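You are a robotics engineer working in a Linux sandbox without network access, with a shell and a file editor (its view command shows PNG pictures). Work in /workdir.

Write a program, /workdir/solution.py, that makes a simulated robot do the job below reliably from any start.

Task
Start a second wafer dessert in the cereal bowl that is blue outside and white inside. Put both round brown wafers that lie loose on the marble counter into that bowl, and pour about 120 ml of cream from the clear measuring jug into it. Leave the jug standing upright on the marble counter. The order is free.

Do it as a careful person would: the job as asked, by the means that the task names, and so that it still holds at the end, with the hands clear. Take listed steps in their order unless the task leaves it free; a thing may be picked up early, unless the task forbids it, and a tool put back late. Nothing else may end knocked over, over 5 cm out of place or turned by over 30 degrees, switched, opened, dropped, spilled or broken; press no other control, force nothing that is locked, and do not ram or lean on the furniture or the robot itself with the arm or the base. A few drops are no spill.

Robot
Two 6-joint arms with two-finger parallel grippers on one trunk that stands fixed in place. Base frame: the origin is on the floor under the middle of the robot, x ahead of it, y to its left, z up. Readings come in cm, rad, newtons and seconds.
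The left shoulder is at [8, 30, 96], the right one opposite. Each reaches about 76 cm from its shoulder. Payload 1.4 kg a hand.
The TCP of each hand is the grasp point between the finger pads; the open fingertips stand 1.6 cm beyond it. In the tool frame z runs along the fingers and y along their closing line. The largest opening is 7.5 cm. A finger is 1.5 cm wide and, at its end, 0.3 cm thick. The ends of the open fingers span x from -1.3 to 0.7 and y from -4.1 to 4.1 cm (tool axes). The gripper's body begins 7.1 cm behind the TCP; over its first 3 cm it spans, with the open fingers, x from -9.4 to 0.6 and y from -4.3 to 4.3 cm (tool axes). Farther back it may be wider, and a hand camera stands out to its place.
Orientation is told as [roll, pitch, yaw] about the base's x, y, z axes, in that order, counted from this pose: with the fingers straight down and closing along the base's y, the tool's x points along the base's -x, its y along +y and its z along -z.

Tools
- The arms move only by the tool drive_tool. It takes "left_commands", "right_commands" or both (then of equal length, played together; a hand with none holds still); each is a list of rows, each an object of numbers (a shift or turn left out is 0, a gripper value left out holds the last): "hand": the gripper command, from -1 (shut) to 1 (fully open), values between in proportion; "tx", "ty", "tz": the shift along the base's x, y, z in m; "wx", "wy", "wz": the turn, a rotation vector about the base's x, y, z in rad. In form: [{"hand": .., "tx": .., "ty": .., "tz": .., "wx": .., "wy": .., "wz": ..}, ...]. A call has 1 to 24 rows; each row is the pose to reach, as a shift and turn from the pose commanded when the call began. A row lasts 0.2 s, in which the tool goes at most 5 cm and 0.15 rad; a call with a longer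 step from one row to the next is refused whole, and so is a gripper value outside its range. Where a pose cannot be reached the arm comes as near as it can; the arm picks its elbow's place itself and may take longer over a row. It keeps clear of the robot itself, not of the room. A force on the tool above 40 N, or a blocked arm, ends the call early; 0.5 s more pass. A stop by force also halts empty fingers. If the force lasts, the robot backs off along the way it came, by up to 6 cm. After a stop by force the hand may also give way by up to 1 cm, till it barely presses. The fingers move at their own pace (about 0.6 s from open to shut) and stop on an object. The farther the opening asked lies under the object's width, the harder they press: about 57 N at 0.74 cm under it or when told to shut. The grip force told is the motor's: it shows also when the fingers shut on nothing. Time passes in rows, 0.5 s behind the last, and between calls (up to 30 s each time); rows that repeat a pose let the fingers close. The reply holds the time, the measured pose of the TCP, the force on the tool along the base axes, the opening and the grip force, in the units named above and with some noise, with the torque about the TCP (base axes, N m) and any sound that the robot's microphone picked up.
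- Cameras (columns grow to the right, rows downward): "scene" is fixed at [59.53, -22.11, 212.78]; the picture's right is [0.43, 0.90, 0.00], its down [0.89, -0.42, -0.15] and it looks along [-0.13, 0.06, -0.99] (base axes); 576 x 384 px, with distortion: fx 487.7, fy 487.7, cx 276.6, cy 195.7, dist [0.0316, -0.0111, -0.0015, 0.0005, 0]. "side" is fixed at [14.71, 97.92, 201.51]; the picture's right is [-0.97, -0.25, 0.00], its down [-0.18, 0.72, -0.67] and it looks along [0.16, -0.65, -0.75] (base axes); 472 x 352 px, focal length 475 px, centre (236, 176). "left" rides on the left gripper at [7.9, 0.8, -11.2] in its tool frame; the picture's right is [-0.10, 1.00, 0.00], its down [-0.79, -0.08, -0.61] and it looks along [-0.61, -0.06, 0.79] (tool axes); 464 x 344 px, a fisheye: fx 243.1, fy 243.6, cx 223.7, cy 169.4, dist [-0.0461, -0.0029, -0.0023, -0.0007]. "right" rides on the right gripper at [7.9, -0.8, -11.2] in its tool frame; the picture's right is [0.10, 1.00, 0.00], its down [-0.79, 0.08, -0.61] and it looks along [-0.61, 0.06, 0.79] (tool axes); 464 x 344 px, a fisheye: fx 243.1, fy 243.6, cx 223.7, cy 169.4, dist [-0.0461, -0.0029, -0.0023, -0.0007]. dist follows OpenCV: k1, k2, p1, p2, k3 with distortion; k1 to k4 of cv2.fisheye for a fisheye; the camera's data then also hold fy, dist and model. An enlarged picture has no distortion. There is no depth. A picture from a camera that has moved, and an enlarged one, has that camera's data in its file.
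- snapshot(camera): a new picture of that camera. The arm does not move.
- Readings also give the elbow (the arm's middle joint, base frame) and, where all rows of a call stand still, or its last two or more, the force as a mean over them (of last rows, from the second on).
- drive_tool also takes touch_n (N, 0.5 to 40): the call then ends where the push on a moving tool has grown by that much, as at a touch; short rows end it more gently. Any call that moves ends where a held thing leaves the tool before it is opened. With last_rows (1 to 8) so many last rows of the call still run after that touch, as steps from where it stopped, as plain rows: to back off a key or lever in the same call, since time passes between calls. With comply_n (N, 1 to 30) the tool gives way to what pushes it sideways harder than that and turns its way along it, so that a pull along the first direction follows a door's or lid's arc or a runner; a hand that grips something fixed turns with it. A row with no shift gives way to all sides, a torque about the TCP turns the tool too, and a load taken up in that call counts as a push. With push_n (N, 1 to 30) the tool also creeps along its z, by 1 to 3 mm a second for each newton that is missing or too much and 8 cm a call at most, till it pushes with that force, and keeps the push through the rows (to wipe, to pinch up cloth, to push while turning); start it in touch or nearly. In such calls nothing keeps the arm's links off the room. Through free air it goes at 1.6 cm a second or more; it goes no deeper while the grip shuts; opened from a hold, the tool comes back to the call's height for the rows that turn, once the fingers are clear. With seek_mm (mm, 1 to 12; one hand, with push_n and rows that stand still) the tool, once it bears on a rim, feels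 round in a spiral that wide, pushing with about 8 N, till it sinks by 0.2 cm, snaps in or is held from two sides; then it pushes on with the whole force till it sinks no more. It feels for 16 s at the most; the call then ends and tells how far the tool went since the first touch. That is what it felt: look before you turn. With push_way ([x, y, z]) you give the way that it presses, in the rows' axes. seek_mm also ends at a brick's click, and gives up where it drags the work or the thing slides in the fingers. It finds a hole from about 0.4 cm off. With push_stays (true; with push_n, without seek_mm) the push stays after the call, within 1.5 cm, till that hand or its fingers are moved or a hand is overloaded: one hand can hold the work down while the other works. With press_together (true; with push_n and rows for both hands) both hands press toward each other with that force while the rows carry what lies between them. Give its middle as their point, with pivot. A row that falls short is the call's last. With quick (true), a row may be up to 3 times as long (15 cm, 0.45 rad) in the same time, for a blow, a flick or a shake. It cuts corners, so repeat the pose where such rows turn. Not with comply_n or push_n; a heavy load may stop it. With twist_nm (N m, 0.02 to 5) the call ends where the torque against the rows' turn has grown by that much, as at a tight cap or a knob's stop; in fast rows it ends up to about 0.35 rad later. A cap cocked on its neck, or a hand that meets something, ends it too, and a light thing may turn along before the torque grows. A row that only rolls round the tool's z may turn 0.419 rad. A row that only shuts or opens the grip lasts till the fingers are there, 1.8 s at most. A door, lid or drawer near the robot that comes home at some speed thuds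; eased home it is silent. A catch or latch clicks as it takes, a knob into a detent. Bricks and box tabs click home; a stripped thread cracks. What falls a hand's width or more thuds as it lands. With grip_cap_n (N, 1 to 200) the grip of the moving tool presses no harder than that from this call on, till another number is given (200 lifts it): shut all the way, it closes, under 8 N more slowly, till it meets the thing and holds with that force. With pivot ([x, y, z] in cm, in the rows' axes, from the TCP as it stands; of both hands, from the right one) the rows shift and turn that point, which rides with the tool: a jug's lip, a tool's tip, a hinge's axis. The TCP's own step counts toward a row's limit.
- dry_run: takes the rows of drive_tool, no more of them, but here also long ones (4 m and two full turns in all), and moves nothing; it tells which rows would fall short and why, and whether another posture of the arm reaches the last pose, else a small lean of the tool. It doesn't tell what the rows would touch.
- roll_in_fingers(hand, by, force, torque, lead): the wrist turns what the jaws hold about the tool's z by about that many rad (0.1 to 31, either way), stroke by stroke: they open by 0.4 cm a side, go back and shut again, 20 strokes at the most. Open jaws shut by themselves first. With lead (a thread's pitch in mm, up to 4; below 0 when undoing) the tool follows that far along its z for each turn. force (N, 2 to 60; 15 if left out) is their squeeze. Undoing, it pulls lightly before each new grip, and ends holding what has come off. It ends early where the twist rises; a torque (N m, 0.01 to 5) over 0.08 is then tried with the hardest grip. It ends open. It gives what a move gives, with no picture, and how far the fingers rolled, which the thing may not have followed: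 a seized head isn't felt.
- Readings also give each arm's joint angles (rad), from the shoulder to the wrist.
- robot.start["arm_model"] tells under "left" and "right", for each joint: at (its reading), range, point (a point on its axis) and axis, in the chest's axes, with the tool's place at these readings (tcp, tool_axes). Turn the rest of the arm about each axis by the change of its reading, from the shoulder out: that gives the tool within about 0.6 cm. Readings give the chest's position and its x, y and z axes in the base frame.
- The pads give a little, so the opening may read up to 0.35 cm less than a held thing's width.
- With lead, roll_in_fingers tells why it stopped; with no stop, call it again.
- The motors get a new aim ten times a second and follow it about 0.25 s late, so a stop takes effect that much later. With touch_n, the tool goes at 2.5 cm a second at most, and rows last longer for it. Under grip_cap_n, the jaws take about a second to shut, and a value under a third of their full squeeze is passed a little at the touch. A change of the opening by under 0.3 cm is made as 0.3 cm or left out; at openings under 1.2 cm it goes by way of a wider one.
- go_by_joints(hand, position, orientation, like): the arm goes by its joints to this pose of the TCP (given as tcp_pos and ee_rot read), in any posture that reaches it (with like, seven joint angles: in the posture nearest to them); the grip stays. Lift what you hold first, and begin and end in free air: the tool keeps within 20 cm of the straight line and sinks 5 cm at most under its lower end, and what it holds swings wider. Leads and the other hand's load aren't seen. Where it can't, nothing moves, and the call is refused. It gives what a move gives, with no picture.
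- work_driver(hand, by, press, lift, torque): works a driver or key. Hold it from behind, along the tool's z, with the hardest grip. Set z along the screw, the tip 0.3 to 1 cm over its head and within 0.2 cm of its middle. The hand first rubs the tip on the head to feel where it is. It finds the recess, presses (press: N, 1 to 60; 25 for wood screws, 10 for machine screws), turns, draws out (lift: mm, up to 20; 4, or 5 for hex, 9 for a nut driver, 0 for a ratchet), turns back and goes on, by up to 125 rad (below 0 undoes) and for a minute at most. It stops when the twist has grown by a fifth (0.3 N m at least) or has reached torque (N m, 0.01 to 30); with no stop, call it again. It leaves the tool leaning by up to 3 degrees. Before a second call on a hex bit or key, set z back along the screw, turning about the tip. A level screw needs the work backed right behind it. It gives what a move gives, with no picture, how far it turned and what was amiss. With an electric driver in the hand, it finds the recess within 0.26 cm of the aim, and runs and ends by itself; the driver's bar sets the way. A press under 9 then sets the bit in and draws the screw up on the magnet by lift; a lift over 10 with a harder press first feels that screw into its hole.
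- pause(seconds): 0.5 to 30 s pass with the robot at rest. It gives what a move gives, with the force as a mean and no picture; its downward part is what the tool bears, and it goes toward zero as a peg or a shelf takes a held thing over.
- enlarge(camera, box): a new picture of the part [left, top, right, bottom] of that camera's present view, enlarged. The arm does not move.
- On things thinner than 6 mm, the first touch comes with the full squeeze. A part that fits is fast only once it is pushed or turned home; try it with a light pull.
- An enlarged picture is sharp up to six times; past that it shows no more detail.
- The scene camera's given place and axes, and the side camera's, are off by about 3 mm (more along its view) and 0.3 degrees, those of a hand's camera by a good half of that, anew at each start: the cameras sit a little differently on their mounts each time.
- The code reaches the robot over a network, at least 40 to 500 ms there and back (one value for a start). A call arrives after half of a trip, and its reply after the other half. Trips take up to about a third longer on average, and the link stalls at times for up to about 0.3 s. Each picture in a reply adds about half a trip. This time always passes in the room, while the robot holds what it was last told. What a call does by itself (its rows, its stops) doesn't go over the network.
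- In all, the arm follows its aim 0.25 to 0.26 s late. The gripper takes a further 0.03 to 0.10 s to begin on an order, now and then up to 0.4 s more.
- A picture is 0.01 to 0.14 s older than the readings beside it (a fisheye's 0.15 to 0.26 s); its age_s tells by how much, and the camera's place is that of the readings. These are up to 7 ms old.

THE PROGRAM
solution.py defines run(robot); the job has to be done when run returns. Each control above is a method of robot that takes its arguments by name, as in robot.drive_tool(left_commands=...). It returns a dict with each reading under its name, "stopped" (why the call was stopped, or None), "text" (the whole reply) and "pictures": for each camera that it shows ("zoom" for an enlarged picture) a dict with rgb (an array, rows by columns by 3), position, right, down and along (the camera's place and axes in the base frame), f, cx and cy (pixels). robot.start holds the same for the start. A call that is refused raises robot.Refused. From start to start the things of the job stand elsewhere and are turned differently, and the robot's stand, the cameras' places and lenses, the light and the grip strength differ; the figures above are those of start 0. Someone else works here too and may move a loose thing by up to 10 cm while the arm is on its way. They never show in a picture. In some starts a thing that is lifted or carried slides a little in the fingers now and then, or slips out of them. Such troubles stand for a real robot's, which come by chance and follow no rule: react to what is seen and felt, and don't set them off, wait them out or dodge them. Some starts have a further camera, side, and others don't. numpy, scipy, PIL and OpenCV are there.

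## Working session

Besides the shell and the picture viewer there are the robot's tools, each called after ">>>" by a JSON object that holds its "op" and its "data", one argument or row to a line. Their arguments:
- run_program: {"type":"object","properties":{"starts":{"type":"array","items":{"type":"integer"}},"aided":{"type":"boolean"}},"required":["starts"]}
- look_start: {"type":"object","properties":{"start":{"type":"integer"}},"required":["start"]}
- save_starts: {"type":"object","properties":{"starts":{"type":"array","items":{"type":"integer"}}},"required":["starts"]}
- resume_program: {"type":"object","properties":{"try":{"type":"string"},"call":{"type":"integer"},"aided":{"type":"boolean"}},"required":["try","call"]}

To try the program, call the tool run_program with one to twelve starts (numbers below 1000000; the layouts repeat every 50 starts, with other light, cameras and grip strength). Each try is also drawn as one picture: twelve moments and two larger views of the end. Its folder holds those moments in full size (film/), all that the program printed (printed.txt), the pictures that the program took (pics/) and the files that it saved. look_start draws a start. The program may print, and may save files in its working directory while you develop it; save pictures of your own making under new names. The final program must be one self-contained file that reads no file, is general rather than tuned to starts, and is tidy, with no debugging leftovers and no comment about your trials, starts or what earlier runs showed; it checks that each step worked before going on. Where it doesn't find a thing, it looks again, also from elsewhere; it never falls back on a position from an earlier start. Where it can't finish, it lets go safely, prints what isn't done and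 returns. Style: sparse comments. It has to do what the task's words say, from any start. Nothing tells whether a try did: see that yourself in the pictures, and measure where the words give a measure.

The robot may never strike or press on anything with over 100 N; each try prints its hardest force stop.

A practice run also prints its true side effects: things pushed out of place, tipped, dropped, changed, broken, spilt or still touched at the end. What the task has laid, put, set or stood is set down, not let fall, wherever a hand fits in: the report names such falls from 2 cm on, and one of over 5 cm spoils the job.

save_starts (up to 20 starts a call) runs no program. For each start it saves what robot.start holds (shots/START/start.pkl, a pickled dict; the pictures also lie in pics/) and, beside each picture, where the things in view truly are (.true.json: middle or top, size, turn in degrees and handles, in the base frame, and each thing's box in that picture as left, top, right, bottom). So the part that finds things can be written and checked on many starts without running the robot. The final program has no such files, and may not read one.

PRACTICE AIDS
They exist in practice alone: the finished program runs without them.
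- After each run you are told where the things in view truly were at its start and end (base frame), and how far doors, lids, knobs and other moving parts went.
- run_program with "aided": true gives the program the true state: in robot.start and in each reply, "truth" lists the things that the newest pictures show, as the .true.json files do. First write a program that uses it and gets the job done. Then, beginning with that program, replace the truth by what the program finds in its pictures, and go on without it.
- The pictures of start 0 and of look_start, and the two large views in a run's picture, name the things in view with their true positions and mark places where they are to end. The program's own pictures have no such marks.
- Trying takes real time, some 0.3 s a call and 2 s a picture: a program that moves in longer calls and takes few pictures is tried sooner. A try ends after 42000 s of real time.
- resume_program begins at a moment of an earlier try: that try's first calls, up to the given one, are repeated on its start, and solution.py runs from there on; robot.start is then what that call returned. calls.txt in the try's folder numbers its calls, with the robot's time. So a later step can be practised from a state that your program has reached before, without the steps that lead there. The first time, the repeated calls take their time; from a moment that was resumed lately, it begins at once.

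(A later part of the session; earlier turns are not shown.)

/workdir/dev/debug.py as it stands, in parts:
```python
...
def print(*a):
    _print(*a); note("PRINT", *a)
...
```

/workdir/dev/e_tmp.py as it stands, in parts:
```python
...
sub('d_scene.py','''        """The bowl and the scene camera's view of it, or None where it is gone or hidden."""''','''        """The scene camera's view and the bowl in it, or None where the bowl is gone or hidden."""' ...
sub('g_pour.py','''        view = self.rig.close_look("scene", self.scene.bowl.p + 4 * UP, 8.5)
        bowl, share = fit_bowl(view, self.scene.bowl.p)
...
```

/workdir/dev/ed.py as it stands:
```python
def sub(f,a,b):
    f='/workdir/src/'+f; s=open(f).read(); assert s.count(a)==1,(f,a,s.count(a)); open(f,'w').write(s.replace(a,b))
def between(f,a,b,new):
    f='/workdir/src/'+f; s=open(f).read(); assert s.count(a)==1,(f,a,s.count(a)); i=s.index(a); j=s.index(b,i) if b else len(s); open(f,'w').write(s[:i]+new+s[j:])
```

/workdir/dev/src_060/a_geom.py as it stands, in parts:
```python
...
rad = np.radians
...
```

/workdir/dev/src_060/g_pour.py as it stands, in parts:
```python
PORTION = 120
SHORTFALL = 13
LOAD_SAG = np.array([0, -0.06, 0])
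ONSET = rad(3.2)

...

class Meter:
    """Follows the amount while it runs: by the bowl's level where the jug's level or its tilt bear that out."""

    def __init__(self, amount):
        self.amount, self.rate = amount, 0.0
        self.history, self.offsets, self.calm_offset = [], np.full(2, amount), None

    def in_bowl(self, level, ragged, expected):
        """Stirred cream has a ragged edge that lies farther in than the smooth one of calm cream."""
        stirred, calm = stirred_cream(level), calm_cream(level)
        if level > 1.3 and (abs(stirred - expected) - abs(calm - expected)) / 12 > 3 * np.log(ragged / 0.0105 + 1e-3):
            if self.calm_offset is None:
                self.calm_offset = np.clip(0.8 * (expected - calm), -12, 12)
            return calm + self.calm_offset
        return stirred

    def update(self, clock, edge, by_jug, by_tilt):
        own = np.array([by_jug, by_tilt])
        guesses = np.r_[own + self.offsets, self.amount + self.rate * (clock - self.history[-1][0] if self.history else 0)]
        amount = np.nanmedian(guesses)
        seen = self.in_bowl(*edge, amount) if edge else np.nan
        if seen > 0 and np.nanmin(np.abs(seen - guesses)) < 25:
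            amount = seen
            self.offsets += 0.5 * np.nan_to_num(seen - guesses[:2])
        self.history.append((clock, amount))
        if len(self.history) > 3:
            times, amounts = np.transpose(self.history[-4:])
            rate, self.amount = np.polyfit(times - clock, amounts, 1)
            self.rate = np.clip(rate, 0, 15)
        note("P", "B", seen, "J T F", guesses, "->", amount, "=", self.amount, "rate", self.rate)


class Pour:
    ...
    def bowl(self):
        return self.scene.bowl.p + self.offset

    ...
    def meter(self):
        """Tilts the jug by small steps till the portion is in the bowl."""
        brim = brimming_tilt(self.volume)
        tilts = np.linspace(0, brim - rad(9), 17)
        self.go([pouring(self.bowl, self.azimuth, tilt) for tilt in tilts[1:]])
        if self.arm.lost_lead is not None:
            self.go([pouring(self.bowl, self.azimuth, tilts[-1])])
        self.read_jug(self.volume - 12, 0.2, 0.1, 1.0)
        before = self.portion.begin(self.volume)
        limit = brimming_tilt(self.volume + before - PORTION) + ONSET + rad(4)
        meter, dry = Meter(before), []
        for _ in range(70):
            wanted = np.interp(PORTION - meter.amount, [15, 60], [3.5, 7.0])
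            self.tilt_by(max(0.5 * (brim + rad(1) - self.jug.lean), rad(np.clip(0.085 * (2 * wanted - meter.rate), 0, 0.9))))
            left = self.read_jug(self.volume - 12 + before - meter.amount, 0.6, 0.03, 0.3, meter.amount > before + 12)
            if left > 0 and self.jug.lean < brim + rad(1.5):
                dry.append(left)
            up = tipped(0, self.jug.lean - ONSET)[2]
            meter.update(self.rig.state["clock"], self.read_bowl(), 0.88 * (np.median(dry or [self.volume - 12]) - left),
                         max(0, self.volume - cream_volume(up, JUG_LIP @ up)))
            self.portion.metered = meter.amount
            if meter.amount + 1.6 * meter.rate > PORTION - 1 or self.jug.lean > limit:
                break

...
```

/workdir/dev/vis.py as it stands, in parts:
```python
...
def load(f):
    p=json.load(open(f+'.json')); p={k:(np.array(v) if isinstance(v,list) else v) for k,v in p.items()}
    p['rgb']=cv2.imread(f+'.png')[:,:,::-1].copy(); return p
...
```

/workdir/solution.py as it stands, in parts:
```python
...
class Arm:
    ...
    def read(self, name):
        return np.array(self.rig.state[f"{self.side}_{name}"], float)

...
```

```bash
cd /workdir/dev; cat > /tmp/e1.py <<'EOF'
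from ed import *
between('g_pour.py','class Meter:','    def in_bowl','''class Meter:
    """Follows the amount while it runs, by the jug's tilt, the level in the jug and the level in the bowl."""

    def __init__(self, amount):
        self.before, self.amount, self.rate = amount, amount, 0.0
        self.history, self.jug_offset, self.bowl_offset, self.calm_offset = [], 0.0, 0.0, None

''')
between('g_pour.py','    def update(self, clock, edge','        self.history.append','''    def update(self, clock, edge, by_jug, by_tilt):
        """The bowl's level counts most, unless it strays: it lags far behind while the stream lands on a wafer."""
        if not np.isnan(by_jug):
            self.jug_offset = 0.72 * np.clip(by_jug - by_tilt, -50, 50)
        amount = self.before + by_tilt + self.jug_offset
        seen = self.in_bowl(*edge, amount + self.bowl_offset) if edge else 0
        if seen > 0:
            self.bowl_offset = 0.65 * (seen - amount) / (1 + ((seen - amount) / 35) ** 4)
        amount += self.bowl_offset
''')
sub('g_pour.py','''"J T F", guesses, "->"''','''"J T", [by_jug, by_tilt], "->"''')
sub('g_pour.py','0.88 * (np.median','0.92 * (np.median')
sub('g_pour.py','meter.amount + 1.6 * meter.rate > PORTION - 1 or','meter.amount + meter.rate + AFTERFLOW > PORTION or')
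sub('g_pour.py','SHORTFALL = 13\n','SHORTFALL = 13\nAFTERFLOW = 5\n')
sub('g_pour.py','+ ONSET + rad(4)','+ ONSET + rad(3)')
EOF
PYTHONPATH=. python3 /tmp/e1.py; cat > q5.py <<'EOF'
from p3 import *
D=pickle.load(open('pours2.pkl','rb')); E=[]; Z=[]
for mode in ('all','noB','noJ'):
  E=[]; rates=[]
  for n,d in D.items():
    if n[:3]=='036': continue
    r=d['rows']; t=np.linspace(r[0,0],r[-1,0],len(r)); m=Meter(0); tr=[]
    for ti,x in zip(t,r):
        edge=(x[7],x[9]/1000) if x[8]>0.09 and mode!='noB' else None
        m.update(ti,edge,.92*x[2] if mode!='noJ' else np.nan,x[3]); tr.append((m.amount,m.rate))
    E.append(((d['P']+d['calm'])/2-m.amount,n)); rates.append(np.std(np.diff(np.array(tr)[-8:,1])))
    if n in('065:473','065:475','054:404') and mode=='all': print(n,np.round(tr).T.astype(int))
  e=np.array([x[0] for x in E if x[1]!='065:473']); print(mode,'mean %.1f sd %.1f'%(e.mean(),e.std()),[(round(a),b) for a,b in sorted(E)[:3]+sorted(E)[-4:]],'rate noise %.1f'%np.mean(rates))
print('old rate noise',np.mean([np.std(np.diff(d['rows'][-8:,5])) for d in D.values()]))
EOF
python3 q5.py
```

```text
054:404 [[  0   0   0   0   4   6   3   7  14  20  32  45  58  67  78  80  87  89  96 105 113 117 119 128]
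 [  0   0   0   0   0   2   0   0   3   3   5   7   7   6   6   4   4   2   4   4   5   4   2   4]]
065:473 [[  0   0   0   1   1   2  10  15  22  32  44  52  64  82  89  94 113 138 156 163 179 194]
 [  0   0   0   0   0   0   2   2   3   3   4   4   5   6   5   4   5   9   9   6   6   7]]
065:475 [[  0   0   0   0  -4  -4  -7   3  15  31  41  57  69  79  84  90  93  96 102 108 114 118 125]
 [  0   0   0   0   0   0   0   2   5   9   8   9   9   8   6   5   4   3   3   4   4   3   4]]
all mean 5.0 sd 4.6 [(-8, '041:60'), (-3, '054:302'), (-1, '044:238'), (14, '041:29'), (14, '041:63'), (14, '065:475'), (17, '048:279')] rate noise 1.1
noB mean 4.7 sd 7.6 [(-12, '041:60'), (-10, '054:305'), (-7, '044:232'), (16, '042:169'), (18, '054:389'), (22, '048:279'), (26, '041:29')] rate noise 1.3
noJ mean 5.1 sd 9.8 [(-30, '041:60'), (-18, '042:161'), (-14, '054:302'), (17, '054:404'), (18, '048:289'), (19, '041:68'), (32, '054:406')] rate noise 1.2
old rate noise 1.1063774813743636
```

```bash
cd /workdir; ls; ls runs | tail -20; wc -l src/*.py
```

```text
dev
pics
runs
shots
solution.py
src
start0
057_start426
057_start437
058_start414
059_start414
060_start414
061_start453
061_start458
061_start459
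061_start462
061_start465
061_start467
062_start467
063_start467
064_start467
065_start469
065_start473
065_start474
065_start475
065_start477
065_start478
  258 src/a_geom.py
  296 src/b_things.py
  271 src/c_arm.py
  117 src/d_scene.py
  221 src/e_wafer.py
  139 src/f_jug.py
  311 src/g_pour.py
   70 src/h_job.py
 1683 total
```

```bash
cd /workdir; cat src/g_pour.py
```

```text
PORTION = 120
SHORTFALL = 13
AFTERFLOW = 5
LOAD_SAG = np.array([0, -0.06, 0])
ONSET = rad(3.2)


class Portion:
    """What has gone into the bowl, by three measures."""

    def __init__(self, scene):
        self.scene, self.full, self.metered, self.lost = scene, None, 0.0, 0.0

    def begin(self, volume):
        self.full, self.metered, self.lost = self.full or volume, self.poured, np.nan
        return self.metered

    def jug_holds(self, volume):
        self.lost = (self.full or volume) - volume

    @property
    def poured(self):
        shown = self.scene.cream if abs(self.scene.cream - self.metered) < 50 else np.nan
        if np.isnan(shown) and not np.isnan(self.lost):
            return self.lost
        return np.nanmedian([self.metered, self.lost, shown])

    @property
    def due(self):
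        return self.poured < PORTION - SHORTFALL


class Meter:
    """Follows the amount while it runs, by the jug's tilt, the level in the jug and the level in the bowl."""

    def __init__(self, amount):
        self.before, self.amount, self.rate = amount, amount, 0.0
        self.history, self.jug_offset, self.bowl_offset, self.calm_offset = [], 0.0, 0.0, None

    def in_bowl(self, level, ragged, expected):
        """Stirred cream has a ragged edge that lies farther in than the smooth one of calm cream."""
        stirred, calm = stirred_cream(level), calm_cream(level)
        if level > 1.3 and (abs(stirred - expected) - abs(calm - expected)) / 12 > 3 * np.log(ragged / 0.0105 + 1e-3):
            if self.calm_offset is None:
                self.calm_offset = np.clip(0.8 * (expected - calm), -12, 12)
            return calm + self.calm_offset
        return stirred

    def update(self, clock, edge, by_jug, by_tilt):
        """The bowl's level counts most, unless it strays: it lags far behind while the stream lands on a wafer."""
        if not np.isnan(by_jug):
            self.jug_offset = 0.72 * np.clip(by_jug - by_tilt, -50, 50)
        amount = self.before + by_tilt + self.jug_offset
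        seen = self.in_bowl(*edge, amount + self.bowl_offset) if edge else 0
        if seen > 0:
            self.bowl_offset = 0.65 * (seen - amount) / (1 + ((seen - amount) / 35) ** 4)
        amount += self.bowl_offset
        self.history.append((clock, amount))
        if len(self.history) > 3:
            times, amounts = np.transpose(self.history[-4:])
            rate, self.amount = np.polyfit(times - clock, amounts, 1)
            self.rate = np.clip(rate, 0, 15)
        note("P", "B", seen, "J T", [by_jug, by_tilt], "->", amount, "=", self.amount, "rate", self.rate)


class Pour:
    """Takes the jug by its handle, pours from it and stands it back.

    The soft wrist leans more than it reads. That sag, about the jug's heading, is taken from the cream's surface.
    """

    def __init__(self, scene, portion, arm, hand, azimuth):
        self.scene, self.rig, self.portion = scene, scene.rig, portion
        self.arm, self.hand, self.azimuth = arm, hand, azimuth
        self.grip, self.sag, self.slope = hand.inverse(), np.zeros(3), 0.0
        self.bowl_shows, self.stops = True, 0
        self.stand = self.offset = self.slack = self.volume = None

    @staticmethod
    def frame(jug):
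        return about_z(bearing(jug.R[:, 1]) - np.pi / 2)

    @property
    def jug(self):
        tool = self.arm.pose
        return tool.moved(rotation=self.frame(tool * self.grip) @ self.sag) * self.grip

    @property
    def bowl(self):
        return self.scene.bowl.p + self.offset

    def tool(self, jug):
        return (jug * self.grip.inverse()).moved(rotation=-self.frame(jug) @ self.sag)

    def level(self, up, gain=1.0):
        """Corrects the sag by the true upward way in the jug's frame."""
        self.sag = self.sag + gain * np.cross(self.jug.R @ up, UP) @ self.frame(self.jug)

    def held(self):
        return 0.6 < self.arm.width < 1.5

    def check_hold(self, goal):
        if not self.held():
            raise Trouble("the jug has slipped out")
        if np.any(self.arm.pose.off(goal) > (4.5, 0.2)):
            raise Trouble("the jug doesn't follow its way")

    def go(self, jugs, swing=0.04):
        for i in range(0, len(jugs), 4):
            stops = [self.tool(jug) for jug in jugs[i:i + 4]]
            try:
                self.arm.glide(*stops, step=1.0, swing=swing)
            except Sagged:
                self.stops += 1
                if self.stops > 5 or not self.held():
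                    raise
                continue
            note("go", self.arm.pose.p - stops[-1].p, np.degrees(turn_of(self.arm.pose.R @ stops[-1].R.T)), self.arm.width, self.arm.lead[:3], lag(self.arm))
            self.check_hold(stops[-1])

    def sight(self, expected, search):
        jug, shares, view = self.scene.sight(self.arm, jug_from_aside, expected, [2, 2, 2, 0.07, 0.07, 0.06], search)
        if np.mean(shares[:3]) < 0.4:
            raise Trouble("the jug isn't where it was seen")
        return jug, view

    def measure(self, expected, search):
        """Finds the standing jug from before its handle and reads what it holds."""
        jug, view = self.sight(expected, search)
        self.volume, sure = standing_volume(view, jug)
        note("U", self.volume, sure, "POURED", (self.portion.full or self.volume) - self.volume)
        if sure < 0.08:
            raise Trouble("the cream in the jug doesn't show")
        self.portion.jug_holds(self.volume)
        return jug

    def take(self, jug):
        arm, hand = self.arm, self.hand
        arm.settle(jug * backed(hand, 4.2), 0.3)
        jug, _ = self.sight(jug, 1.0)
        for back in (3.0, 1.5, 0):
            arm.settle(jug * backed(hand, back), 0.35, tries=2, step=0.7)
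            note("approach", back, jug.inverse()(arm.pose.p) - backed(hand, back).p)
        self.grip = arm.pose.inverse() * self.sight(jug, 1.0)[0]
        self.level(UP)
        self.stand, self.slack = self.jug, (arm.lead, self.sag)
        self.offset = self.stand.p - self.scene.jug.p
        arm.grip(0, grip_cap_n=200)
        note("bar", arm.width, arm.read("finger_force"), "offset", self.offset, "sag", np.degrees(self.sag))
        if not self.held() or not self.check_grip() or norm(self.grip.inverse().p - hand.p) > 1.5:
            raise Trouble("the jug's handle isn't held well")

    def check_grip(self):
        """Measures how the jug sits in the fingers. Gives the view, or None if the jug doesn't show well."""
        jug = self.arm.pose * self.grip
        view = self.rig.close_look(self.arm.side, jug(JUG_LOWER), 1)
        for search in (0.8, 2.5):
            found, shares = fit(view, jug_in_hand, jug, [1, 1, 1, 0.06, 0.06, 0.06], search)
            note("grip", (found.inverse() * self.arm.pose).p, np.degrees(turn_of(found.R.T @ jug.R)), np.array(shares))
            if np.mean(shares[:3]) > 0.5:
                self.grip = self.arm.pose.inverse() * found
                return view

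    def check_bowl(self):
        before = self.scene.bowl
        self.scene.find_bowl()
        if gap(before.p, self.scene.bowl.p) > 1.5:
            raise Trouble("the bowl has been moved")

    def lift(self):
        self.sag = self.sag + LOAD_SAG
        goal = self.stand.moved(CARRY_HEIGHT * UP)
        for _ in range(8):
            self.go([self.jug.toward(goal, 0.8)])
            if self.jug.p[2] > goal.p[2] - 1.0 or self.stops:
                return
        raise Trouble("the jug doesn't come off the counter")

    def read_jug(self, volume, span, lean, gain, running=False):
        """What the tilted jug holds, by the hand camera. Running cream slopes toward the lip."""
        view = self.check_grip()
        if not view:
            return np.nan
        expected = turn([0, self.slope, 0]) @ self.jug.R[2]
        up, volume, sure = gauge(view, self.arm.pose * self.grip, expected, volume, span, lean)
        note("J", np.degrees(self.jug.lean), np.degrees(np.arccos(up[2])), np.degrees(up[1]), volume, sure, "slope", np.degrees(self.slope))
        if sure < 0.08:
            return np.nan
        if running:
            self.slope += gain * np.cross(expected, up)[1]
        else:
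            self.level(up, gain)
        return volume

    def read_bowl(self):
        """The cream's edge in the bowl, by the scene camera, as long as the arm doesn't hide it."""
        if not self.bowl_shows:
            return None
        found = self.scene.at_its_place(self.scene.bowl)
        if not found:
            self.bowl_shows = False
            self.check_bowl()
            return None
        level, sure, ragged = bowl_level(*found)
        note("B", level, "%.2f/%.0f" % (sure, 1000 * ragged))
        return (level, ragged) if sure > 0.09 else None

    def tilt_by(self, step):
        """Small steps use up the headroom, so that the shoulder needn't rise."""
        arm, jug = self.arm, self.jug
        now, then = (pouring(self.bowl, self.azimuth, jug.lean + by) for by in (0, step))
        if step > rad(2) or jug.p[2] < now.p[2] - HEADROOM - 0.6:
            arm.glide(self.tool(then), step=1.0, swing=0.03)
        else:
            way = self.tool(now).way_to(self.tool(then))
            way[:3] = (way[:3] + 0.3 * (now(JUG_LIP) - jug(JUG_LIP))) * [1, 1, 0]
            arm.creep(way)
        note("tilt", np.degrees(step), np.degrees(self.jug.lean), "lip", self.jug(JUG_LIP) - self.bowl, "dz", self.jug.p[2] - then.p[2], "sag", np.degrees(self.sag), "lead", arm.lead[2], lag(arm))
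        self.check_hold(self.tool(then))

    def meter(self):
        """Tilts the jug by small steps till the portion is in the bowl."""
        brim = brimming_tilt(self.volume)
        tilts = np.linspace(0, brim - rad(9), 17)
        self.go([pouring(self.bowl, self.azimuth, tilt) for tilt in tilts[1:]])
        if self.arm.lost_lead is not None:
            self.go([pouring(self.bowl, self.azimuth, tilts[-1])])
        self.read_jug(self.volume - 12, 0.2, 0.1, 1.0)
        before = self.portion.begin(self.volume)
        limit = brimming_tilt(self.volume + before - PORTION) + ONSET + rad(3)
        meter, dry = Meter(before), []
        for _ in range(70):
            wanted = np.interp(PORTION - meter.amount, [15, 60], [3.5, 7.0])
            self.tilt_by(max(0.5 * (brim + rad(1) - self.jug.lean), rad(np.clip(0.085 * (2 * wanted - meter.rate), 0, 0.9))))
            left = self.read_jug(self.volume - 12 + before - meter.amount, 0.6, 0.03, 0.3, meter.amount > before + 12)
            if left > 0 and self.jug.lean < brim + rad(1.5):
                dry.append(left)
            up = tipped(0, self.jug.lean - ONSET)[2]
            meter.update(self.rig.state["clock"], self.read_bowl(), 0.92 * (np.median(dry or [self.volume - 12]) - left),
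                         max(0, self.volume - cream_volume(up, JUG_LIP @ up)))
            self.portion.metered = meter.amount
            if meter.amount + meter.rate + AFTERFLOW > PORTION or self.jug.lean > limit:
                break

    def right_jug(self):
        if self.jug.lean > 0.2:
            self.go([pouring(self.bowl, self.azimuth, tilt) for tilt in np.arange(0, self.jug.lean - 0.05, 0.07)[::-1]], 0.075)

    def carry_back(self):
        ahead, aside, _ = self.stand.p - self.bowl
        clear = np.sqrt(max(14.0 ** 2 - ahead ** 2, aside ** 2))
        goal = self.stand.moved([0, np.copysign(clear, aside) - aside, CARRY_HEIGHT])
        self.check_grip()
        self.go(round_bowl(self.bowl, self.jug.moved((goal.p - self.jug.p)[2] * UP), goal))

    def lower(self):
        self.check_grip()
        place = Pose([*self.jug.p[:2], self.stand.p[2]], self.frame(self.jug))
        self.go([place.moved(1.5 * UP)])
        lead, self.sag = self.slack
        goal = self.tool(place)
        self.arm.command(line(self.arm.aimed, goal.plus(lead), 0.5, 0.02))
        for _ in range(3):
            note("down", self.arm.pose.p - goal.p, np.degrees(turn_of(self.arm.pose.R @ goal.R.T)))
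            if self.arm.pose.p[2] > goal.p[2] + 0.3:
                self.arm.glide(goal, step=0.4, swing=0.02)

    def put_back(self):
        for stage in (self.right_jug, self.carry_back, self.lower):
            for _ in range(3):
                self.stops = 0
                try:
                    if self.held():
                        stage()
                    break
                except Trouble as trouble:
                    print(f"While the jug is put back, {trouble}.")

    def let_go(self):
        jug = self.arm.pose * self.grip
        self.arm.grip(BAR_OPENING)
        self.arm.glide(backed(self.arm.pose, 4), jug * before_handle(self.hand), step=1.0)
        return jug

    def run(self):
        start = self.scene.jug * before_handle(self.hand)
        self.arm.travel(start, self.scene.things(), BAR_OPENING)
        self.arm.settle(start, 0.9)
        jug, lifted = self.measure(self.scene.jug, 3.0), False
        before = self.volume
        if not self.portion.due:
            return
        try:
            self.take(jug)
            self.check_bowl()
            lifted = True
            self.lift()
            self.check_grip()
            self.go(round_bowl(self.bowl, self.stand.moved(CARRY_HEIGHT * UP), pouring(self.bowl, self.azimuth, 0)))
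            self.check_grip()
            self.check_bowl()
            self.meter()
        finally:
            if lifted:
                self.put_back()
            jug = self.let_go()
        self.measure(jug, 2.0)
        if self.volume > before - 5:
            raise Trouble("no cream has run")
```

```bash
cd /workdir; sh dev/build.sh; python3 -c "import ast;ast.parse(open('solution.py').read())"; wc -l solution.py; cat src/h_job.py; cat src/d_scene.py
```

```text
1731 solution.py
1731 solution.py


class Job:
    def __init__(self, robot):
        self.scene = Scene(Rig(robot))
        self.portion = Portion(self.scene)
        self.laid, self.jug_stands = 0, False

    def raise_hands(self):
        for arm in self.scene.arms:
            clear = arm.pose.moved([-3, 0, 0])
            arm.glide(clear, clear.moved(max(0, COUNTER + 10 - clear.p[2]) * UP), step=3.0)
        return True

    def survey(self, wafers_due):
        self.jug_stands = False
        self.scene.survey(wafers_due)
        self.jug_stands = True
        note("state", self.laid, self.portion.poured, [self.portion.metered, self.portion.lost, self.scene.cream])

    def lay_wafers(self):
        scene = self.scene
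        self.survey(wafers_due=self.laid < 2)
        if not scene.wafers or self.laid >= 2 and scene.wafers_in_bowl > 1.6:
            self.laid = max(self.laid, round(scene.wafers_in_bowl))
            return True
        self.laid += WaferMove(scene, scene.wafers[scene.setbacks % len(scene.wafers)]).run()
        return False

    def pour_cream(self):
        scene = self.scene
        self.survey(wafers_due=False)
        if not self.portion.due:
            return True
        arm, hand, azimuth, stand = plan_pour(scene)
        self.jug_stands = False
        if max(stand.off(scene.jug)) > 0.01:
            swivel(scene, stand)
        else:
            Pour(scene, self.portion, arm, hand, azimuth).run()
        return False

    def see_through(self, part, most):
        """Repeats a part of the job till it finds nothing left to do, or keeps failing in the same way."""
        failures = []
        for _ in range(most):
            self.scene.setbacks = len(failures)
            try:
                if part():
                    return
                failures = []
            except Trouble as trouble:
                print(f"A step failed: {trouble}.")
                failures.append(str(trouble))
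                if failures.count(str(trouble)) == 5:
                    return

    def work(self):
        for part, most in ((self.raise_hands, 2), (self.lay_wafers, 14), (self.pour_cream, 14)):
            self.see_through(part, most)
        if self.laid < 2:
            print(f"Not done: only {self.laid} of the two wafers got into the bowl.")
        if abs(self.portion.poured - PORTION) > 20:
            print(f"Not done: the bowl holds about {self.portion.poured:.0f} ml of cream.")
        if not self.jug_stands:
            print("Not confirmed: that the jug stands upright on the counter.")


def run(robot):
    Job(robot).work()


def apart(points, others):
    return cKDTree(others).query(points)[0].min()


class Scene:
    """Where the things stand, and the hands' ways among them."""

    def __init__(self, rig):
        self.rig, self.arms = rig, list(rig.arms.values())
        self.bowl = self.jug = None
        self.wafers, self.brown, self.cream = [], np.zeros((0, 3)), np.nan
        self.front, self.setbacks, self.chance = np.inf, 0, np.random.default_rng(0)
        self.misread = {arm: Pose() for arm in self.arms}

    def things(self):
        bodies = ((self.bowl, BOWL_BODY), (self.jug, JUG_BODY))
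        return np.vstack([np.zeros((0, 3))] + [pose(body) for pose, body in bodies if pose])

    def merits(self, arm, paths, opening, things=None, least=(0.0, 0.3), care=0, misread=Pose()):
        """How well each path suits the arm, by its slack in the joints and its room. Setbacks give others a chance."""
        poses = [pose for path in paths for pose in path]
        slack = arm.chain.solve([misread * pose for pose in poses])[1].reshape(len(paths), -1).min(1)
        room = clearance(poses, opening, self.things() if things is None else things).reshape(len(paths), -1).min(1)
        merits = 6 * np.minimum(slack, 0.28) + 1.5 * np.minimum(room, 2.0)
        merits -= 40 * (1 - slack) * (slack < 0) + (5 + 12 * (0.3 - room)) * (room < 0.3)
        merits -= care * (2.5 * np.maximum(0.27 - slack, 0) + np.maximum(1.4 - room, 0))
        merits += 0.4 * np.clip(self.setbacks - 1, 0, 3) * self.chance.random(len(paths))
        return np.where((slack > least[0]) & (room > least[1]), merits, -np.inf)

    def park(self, arm):
        goal = Pose([26, 42 * arm.sign, 110], aim(0.3 * arm.sign, rad(30)))
        if arm.pose.off(goal)[0] > 5:
            arm.travel(goal, self.things())

    def cameras(self):
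        """The scene camera, then others, each brought to where it overlooks the counter."""
        yield from (name for name in ("scene", "side") if name in self.rig.seen)
        for arm in self.arms:
            arm.travel(Pose([36, 18 * arm.sign, 112], aim(0, rad(32))), self.things(), 7.5)
            yield arm.side
            self.park(arm)

    def locate(self, camera, view, candidates, measure):
        for place in candidates(view):
            close = self.rig.close_look(camera, place + 8 * UP, 11)
            pose, share = measure(close, place)
            note("locate", camera, measure.__name__, pose.p, np.degrees(pose.yaw), share)
            if share > (0.72 if from_hand(close) else 0.5):
                return pose, close
        return None, None

    def find_bowl(self, camera="scene", view=None):
        bowl, close = self.locate(camera, view or self.rig.look(camera), bowl_candidates, fit_bowl)
        if bowl:
            self.bowl = bowl
            self.brown, (level, sure, _) = brown_in_bowl(close, self.bowl), bowl_level(close, self.bowl)
            self.cream = calm_cream(level) if sure > 0.2 and camera == "scene" else np.nan
            note("calm", level, sure)
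        return bool(bowl)

    @property
    def wafers_in_bowl(self):
        return len(self.brown) * 0.2 ** 2 / (np.pi * WAFER[1][0] ** 2)

    def at_its_place(self, thing):
        """The scene camera's view and the bowl or the jug in it, or None where that is gone or hidden."""
        measure, height, margin = (fit_bowl, 4, 8.5) if thing is self.bowl else (fit_jug, 8, 11)
        view = self.rig.close_look("scene", thing.p + height * UP, margin)
        pose, share = measure(view, thing.p)
        note("place", pose.p, share)
        if share > 0.3 and gap(pose.p, thing.p) < 1.5:
            return view, pose

    def check_neighbours(self, place):
        """Someone may move a thing into the hand's way. One that keeps failing to show is hidden by the arm."""
        for name, thing in (("bowl", self.bowl), ("jug", self.jug)):
            if 0 < gap(thing.p, place) < 28 and self.setbacks < 3 and not self.at_its_place(thing):
                raise Trouble(f"the {name} doesn't show at its place")

    def loose_wafers(self, seen):
        """Those of the seen ones that lie outside the bowl, and those that the bowl has come to hide."""
        seen = [place for place in seen if gap(place, self.bowl.p) > 6.5]
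        hidden = [place for place in self.wafers if gap(place, self.bowl.p) < 11]
        return seen + [place for place in hidden if all(gap(place, other) > 3 for other in seen)]

    def survey(self, wafers_due):
        """Finds the bowl, the jug and, if any are due, loose wafers."""
        for arm in self.arms:
            self.park(arm)
        has_bowl, jug, seen = False, None, []
        for camera in self.cameras():
            view = self.rig.look(camera)
            has_bowl = has_bowl or self.find_bowl(camera, view)
            jug = jug or self.locate(camera, view, jug_candidates, fit_jug)[0]
            self.jug = jug or self.jug
            seen = seen or wafer_candidates(view)
            if has_bowl and jug:
                self.wafers = seen = self.loose_wafers(seen)
                if seen or not wafers_due or self.wafers_in_bowl > 1.6:
                    break
        for arm in self.arms:
            self.park(arm)
        note("survey", self.wafers, self.wafers_in_bowl)
        if not (has_bowl and jug):
            raise Trouble("the upright jug isn't found" if has_bowl else "the bowl isn't found")
        self.front = min(self.front, jug.p[0], *(place[0] for place in self.wafers))

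    def sight(self, arm, outline, expected, spread, search):
        """A thing's pose among the arm's own readings, each edge's share that shows, and the hand camera's view."""
        eye = (arm.pose * self.rig.mounts[arm.side]).p
        points = np.vstack([edge.points for edge in outline(expected.inverse()(eye))])
        view = self.rig.close_look(arm.side, expected(points), search + 0.5)
        pose, shares = fit(view, outline, expected, spread, search)
        note("sight", outline.__name__, pose.p, pose.p - expected.p, np.degrees(turn_of(pose.R @ expected.R.T)), np.array(shares))
        return pose, shares, view
```

>>> {"op": "run_program", "data": {
  "starts": [473,475,503,512],
  "aided": true
}}

```text
start 473: the program ran to its end; ended at 288 s after 204 calls; force stops 0; side effects: none; picture: runs/066_start473/film.png
truly, at the start (base frame, cm): vanilla wafer middle [55.3, 25.6, 90.4], turned -5.0 degrees; cereal bowl middle [54.6, 2.0, 93.4], turned -178.0 degrees; vanilla wafer middle [43.0, -4.7, 90.4], turned -132.0 degrees; measuring jug middle [51.1, -23.0, 97.2], turned 134.0 degrees; counter front top [51.0, -5.0, 90.0], turned -90.0 degrees; right dish cupboard door middle [42.4, -31.9, 51.1], turned to 0.0 degrees (shut 0.0, open 108.0); top utensil unit drawer middle [62.3, 53.0, 78.0], slid to 0.0 (shut 0.0, open 47.5); kitchen scale tare button middle [59.8, 59.9, 91.9], slid to -0.0 (shut 0.0, open 0.2)
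truly, at the end (base frame, cm): vanilla wafer middle [53.0, 2.8, 92.9], turned 13.0 degrees; cereal bowl middle [54.6, 2.0, 93.4], turned -178.0 degrees; vanilla wafer middle [55.4, 1.2, 93.0], turned -148.0 degrees; measuring jug middle [49.7, -25.2, 97.2], turned -132.0 degrees; counter front top [51.0, -5.0, 90.0], turned -90.0 degrees; kitchen scale tare button middle [59.8, 59.9, 91.9], slid to -0.0 (shut 0.0, open 0.2)
truly, parts that move: right dish cupboard door turns from 0 (shut) to 108 (open) degrees: 0 at the start, 0 to 0 on the way, 0 at the end; top utensil unit drawer slides from 0 (shut) to 475 (open) mm: 0 at the start, 0 to 0 on the way, 0 at the end; kitchen scale tare button slides from 0 (shut) to 2 (open) mm: -0 at the start, -0 to -0 on the way, -0 at the end; left dish cupboard door turns from 0 (shut) to 108 (open) degrees: 0 at the start, 0 to 0 on the way, 0 at the end; second utensil unit drawer slides from 0 (shut) to 475 (open) mm: 0 at the start, 0 to 0 on the way, 0 at the end; stand mixer beater turns from 0 (shut) to 180 (open) degrees: 0 at the start, 0 to 0 on the way, 0 at the end

start 475: the program ran to its end; ended at 241 s after 206 calls; force stops 0; side effects: none; picture: runs/066_start475/film.png
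truly, at the start (base frame, cm): vanilla wafer middle [49.7, 14.2, 90.4], turned 23.0 degrees; cereal bowl middle [51.9, -3.7, 93.4], turned -101.0 degrees; vanilla wafer middle [39.8, -13.9, 90.4], turned 46.0 degrees; measuring jug middle [49.0, -30.6, 97.2], turned 39.0 degrees; counter front top [46.0, -10.0, 90.0], turned -90.0 degrees; kitchen scale tare button middle [54.8, 54.9, 91.9], slid to -0.0 (shut 0.0, open 0.2); top utensil unit drawer middle [57.3, 48.0, 78.0], slid to 0.0 (shut 0.0, open 47.5); stemless glass middle [72.0, 39.0, 96.0], turned -92.0 degrees
truly, at the end (base frame, cm): vanilla wafer middle [52.6, 0.1, 93.0], turned 51.0 degrees; cereal bowl middle [51.9, -3.7, 93.4], turned -101.0 degrees; vanilla wafer middle [52.5, -4.2, 93.0], turned 83.0 degrees; measuring jug middle [48.7, -33.0, 97.2], turned -37.0 degrees; counter front top [46.0, -10.0, 90.0], turned -90.0 degrees; kitchen scale tare button middle [54.8, 54.9, 91.9], slid to -0.0 (shut 0.0, open 0.2)
truly, parts that move: kitchen scale tare button slides from 0 (shut) to 2 (open) mm: -0 at the start, -0 to -0 on the way, -0 at the end; top utensil unit drawer slides from 0 (shut) to 475 (open) mm: 0 at the start, 0 to 0 on the way, 0 at the end; stand mixer beater turns from 0 (shut) to 180 (open) degrees: 0 at the start, 0 to 0 on the way, 0 at the end; stand mixer head turns from 0 (shut) to 50 (open) degrees: -0 at the start, -0 to -0 on the way, -0 at the end

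start 503: the program ran to its end; ended at 367 s after 253 calls; force stops 0; side effects: none; picture: runs/066_start503/film.png
truly, at the start (base frame, cm): vanilla wafer middle [53.3, 23.2, 90.4], turned -54.0 degrees; cereal bowl middle [52.7, 1.4, 93.4], turned 1.0 degrees; vanilla wafer middle [39.6, -3.1, 90.4], turned -90.0 degrees; measuring jug middle [41.8, -23.4, 97.2], turned 134.0 degrees; counter front top [46.0, -5.0, 90.0], turned -90.0 degrees; kitchen scale tare button middle [54.8, 59.9, 91.9], slid to -0.0 (shut 0.0, open 0.2); top utensil unit drawer middle [57.3, 53.0, 78.0], slid to 0.0 (shut 0.0, open 47.5); stemless glass middle [72.0, 44.0, 96.0], turned -92.0 degrees
truly, at the end (base frame, cm): vanilla wafer middle [53.9, 0.6, 92.9], turned -13.0 degrees; cereal bowl middle [52.7, 1.4, 93.4], turned 1.0 degrees; vanilla wafer middle [51.4, 2.3, 92.9], turned -102.0 degrees; measuring jug middle [41.4, -23.7, 97.2], turned 170.0 degrees; counter front top [46.0, -5.0, 90.0], turned -90.0 degrees; kitchen scale tare button middle [54.8, 59.9, 91.9], slid to -0.0 (shut 0.0, open 0.2)
truly, parts that move: kitchen scale tare button slides from 0 (shut) to 2 (open) mm: -0 at the start, -0 to -0 on the way, -0 at the end; top utensil unit drawer slides from 0 (shut) to 475 (open) mm: 0 at the start, 0 to 0 on the way, 0 at the end; left dish cupboard door turns from 0 (shut) to 108 (open) degrees: 0 at the start, 0 to 0 on the way, 0 at the end; second utensil unit drawer slides from 0 (shut) to 475 (open) mm: 0 at the start, 0 to 0 on the way, 0 at the end
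A step failed: the wafer isn't pinched at its middle.
A step failed: the wafer isn't pinched at its middle.

start 512: the program ran to its end; ended at 364 s after 218 calls; force stops 0; side effects: none; picture: runs/066_start512/film.png
truly, at the start (base frame, cm): vanilla wafer middle [46.3, 22.0, 90.4], turned -77.0 degrees; cereal bowl middle [57.9, 2.0, 93.4], turned 14.0 degrees; vanilla wafer middle [44.3, -3.8, 90.4], turned -148.0 degrees; measuring jug middle [58.6, -30.2, 97.2], turned 89.0 degrees; counter front top [51.0, -5.0, 90.0], turned -90.0 degrees; right dish cupboard door middle [42.4, -31.9, 51.1], turned to 0.0 degrees (shut 0.0, open 108.0); top utensil unit drawer middle [62.3, 53.0, 78.0], slid to 0.0 (shut 0.0, open 47.5); kitchen scale tare button middle [59.8, 59.9, 91.9], slid to -0.0 (shut 0.0, open 0.2)
truly, at the end (base frame, cm): vanilla wafer middle [59.6, 1.3, 92.8], turned -33.0 degrees; cereal bowl middle [57.9, 2.0, 93.4], turned 14.0 degrees; vanilla wafer middle [57.1, 2.9, 92.8], turned -98.0 degrees; measuring jug middle [60.0, -31.8, 97.2], turned -151.0 degrees; counter front top [51.0, -5.0, 90.0], turned -90.0 degrees; kitchen scale tare button middle [59.8, 59.9, 91.9], slid to -0.0 (shut 0.0, open 0.2)
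truly, parts that move: right dish cupboard door turns from 0 (shut) to 108 (open) degrees: 0 at the start, 0 to 0 on the way, 0 at the end; top utensil unit drawer slides from 0 (shut) to 475 (open) mm: 0 at the start, 0 to 0 on the way, 0 at the end; kitchen scale tare button slides from 0 (shut) to 2 (open) mm: -0 at the start, -0 to -0 on the way, -0 at the end; left dish cupboard door turns from 0 (shut) to 108 (open) degrees: 0 at the start, 0 to 0 on the way, 0 at the end; second utensil unit drawer slides from 0 (shut) to 475 (open) mm: 0 at the start, 0 to 0 on the way, 0 at the end; stand mixer beater turns from 0 (shut) to 180 (open) degrees: 0 at the start, 0 to 0 on the way, 0 at the end; stand mixer head turns from 0 (shut) to 50 (open) degrees: -0 at the start, -0 to -0 on the way, -0 at the end
```

```bash
cd /workdir; for d in runs/066_*; do echo $d; grep -h POURED $d/log.txt; grep -h "^.\{0,12\} state\|state" $d/log.txt | tail -1; grep -h " P " $d/log.txt | tail -3; done
```

```text
runs/066_start473
#98 t163 U 337.01 0.25 POURED 0.00
#200 t281 U 213.85 0.19 POURED 123.16
#204 t286 state 2 122.54 [115.05 123.16 122.54]
#179 t245 P B 97.58 J T [95.82 131.76] -> 100.51 = 102.11 rate 2.98
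#182 t247 P B 104.50 J T [102.01 144.02] -> 107.77 = 106.67 rate 2.34
#185 t249 P B 115.20 J T [106.48 148.71] -> 116.28 = 115.05 rate 3.31
runs/066_start475
#93 t138 U 358.23 0.26 POURED 0.00
#202 t235 U 231.34 0.24 POURED 126.89
#206 t240 state 2 120.69 [113.75 126.89 120.69]
#179 t205 P B 102.75 J T [114.01 114.63] -> 106.84 = 107.77 rate 3.98
#182 t206 P B 106.26 J T [116.42 118.93] -> 110.12 = 110.80 rate 3.20
#185 t208 P B 109.80 J T [123.05 118.08] -> 114.05 = 113.75 rate 2.55
runs/066_start503
#149 t234 U 351.35 0.17 POURED 0.00
#249 t358 U 237.67 0.20 POURED 113.69
#253 t365 state 2 113.25 [113.25 113.69 112.57]
#227 t320 P B 104.50 J T [100.01 89.72] -> 101.91 = 102.98 rate 4.20
#230 t322 P B 109.80 J T [104.23 94.64] -> 106.89 = 107.58 rate 3.28
#233 t324 P B 117.02 J T [108.09 106.89] -> 113.74 = 113.25 rate 3.10
runs/066_start512
#115 t214 U 381.00 0.28 POURED 0.00
#214 t356 U 272.82 0.24 POURED 108.18
#218 t361 state 2 111.05 [115.93 108.18 111.05]
#192 t313 P B 97.58 J T [97.29 81.57] -> 95.94 = 97.22 rate 3.82
#195 t315 P B 128.16 J T [99.78 83.83] -> 107.34 = 105.98 rate 3.50
#198 t318 P B 131.97 J T [104.42 99.02] -> 115.71 = 115.93 rate 3.83
```

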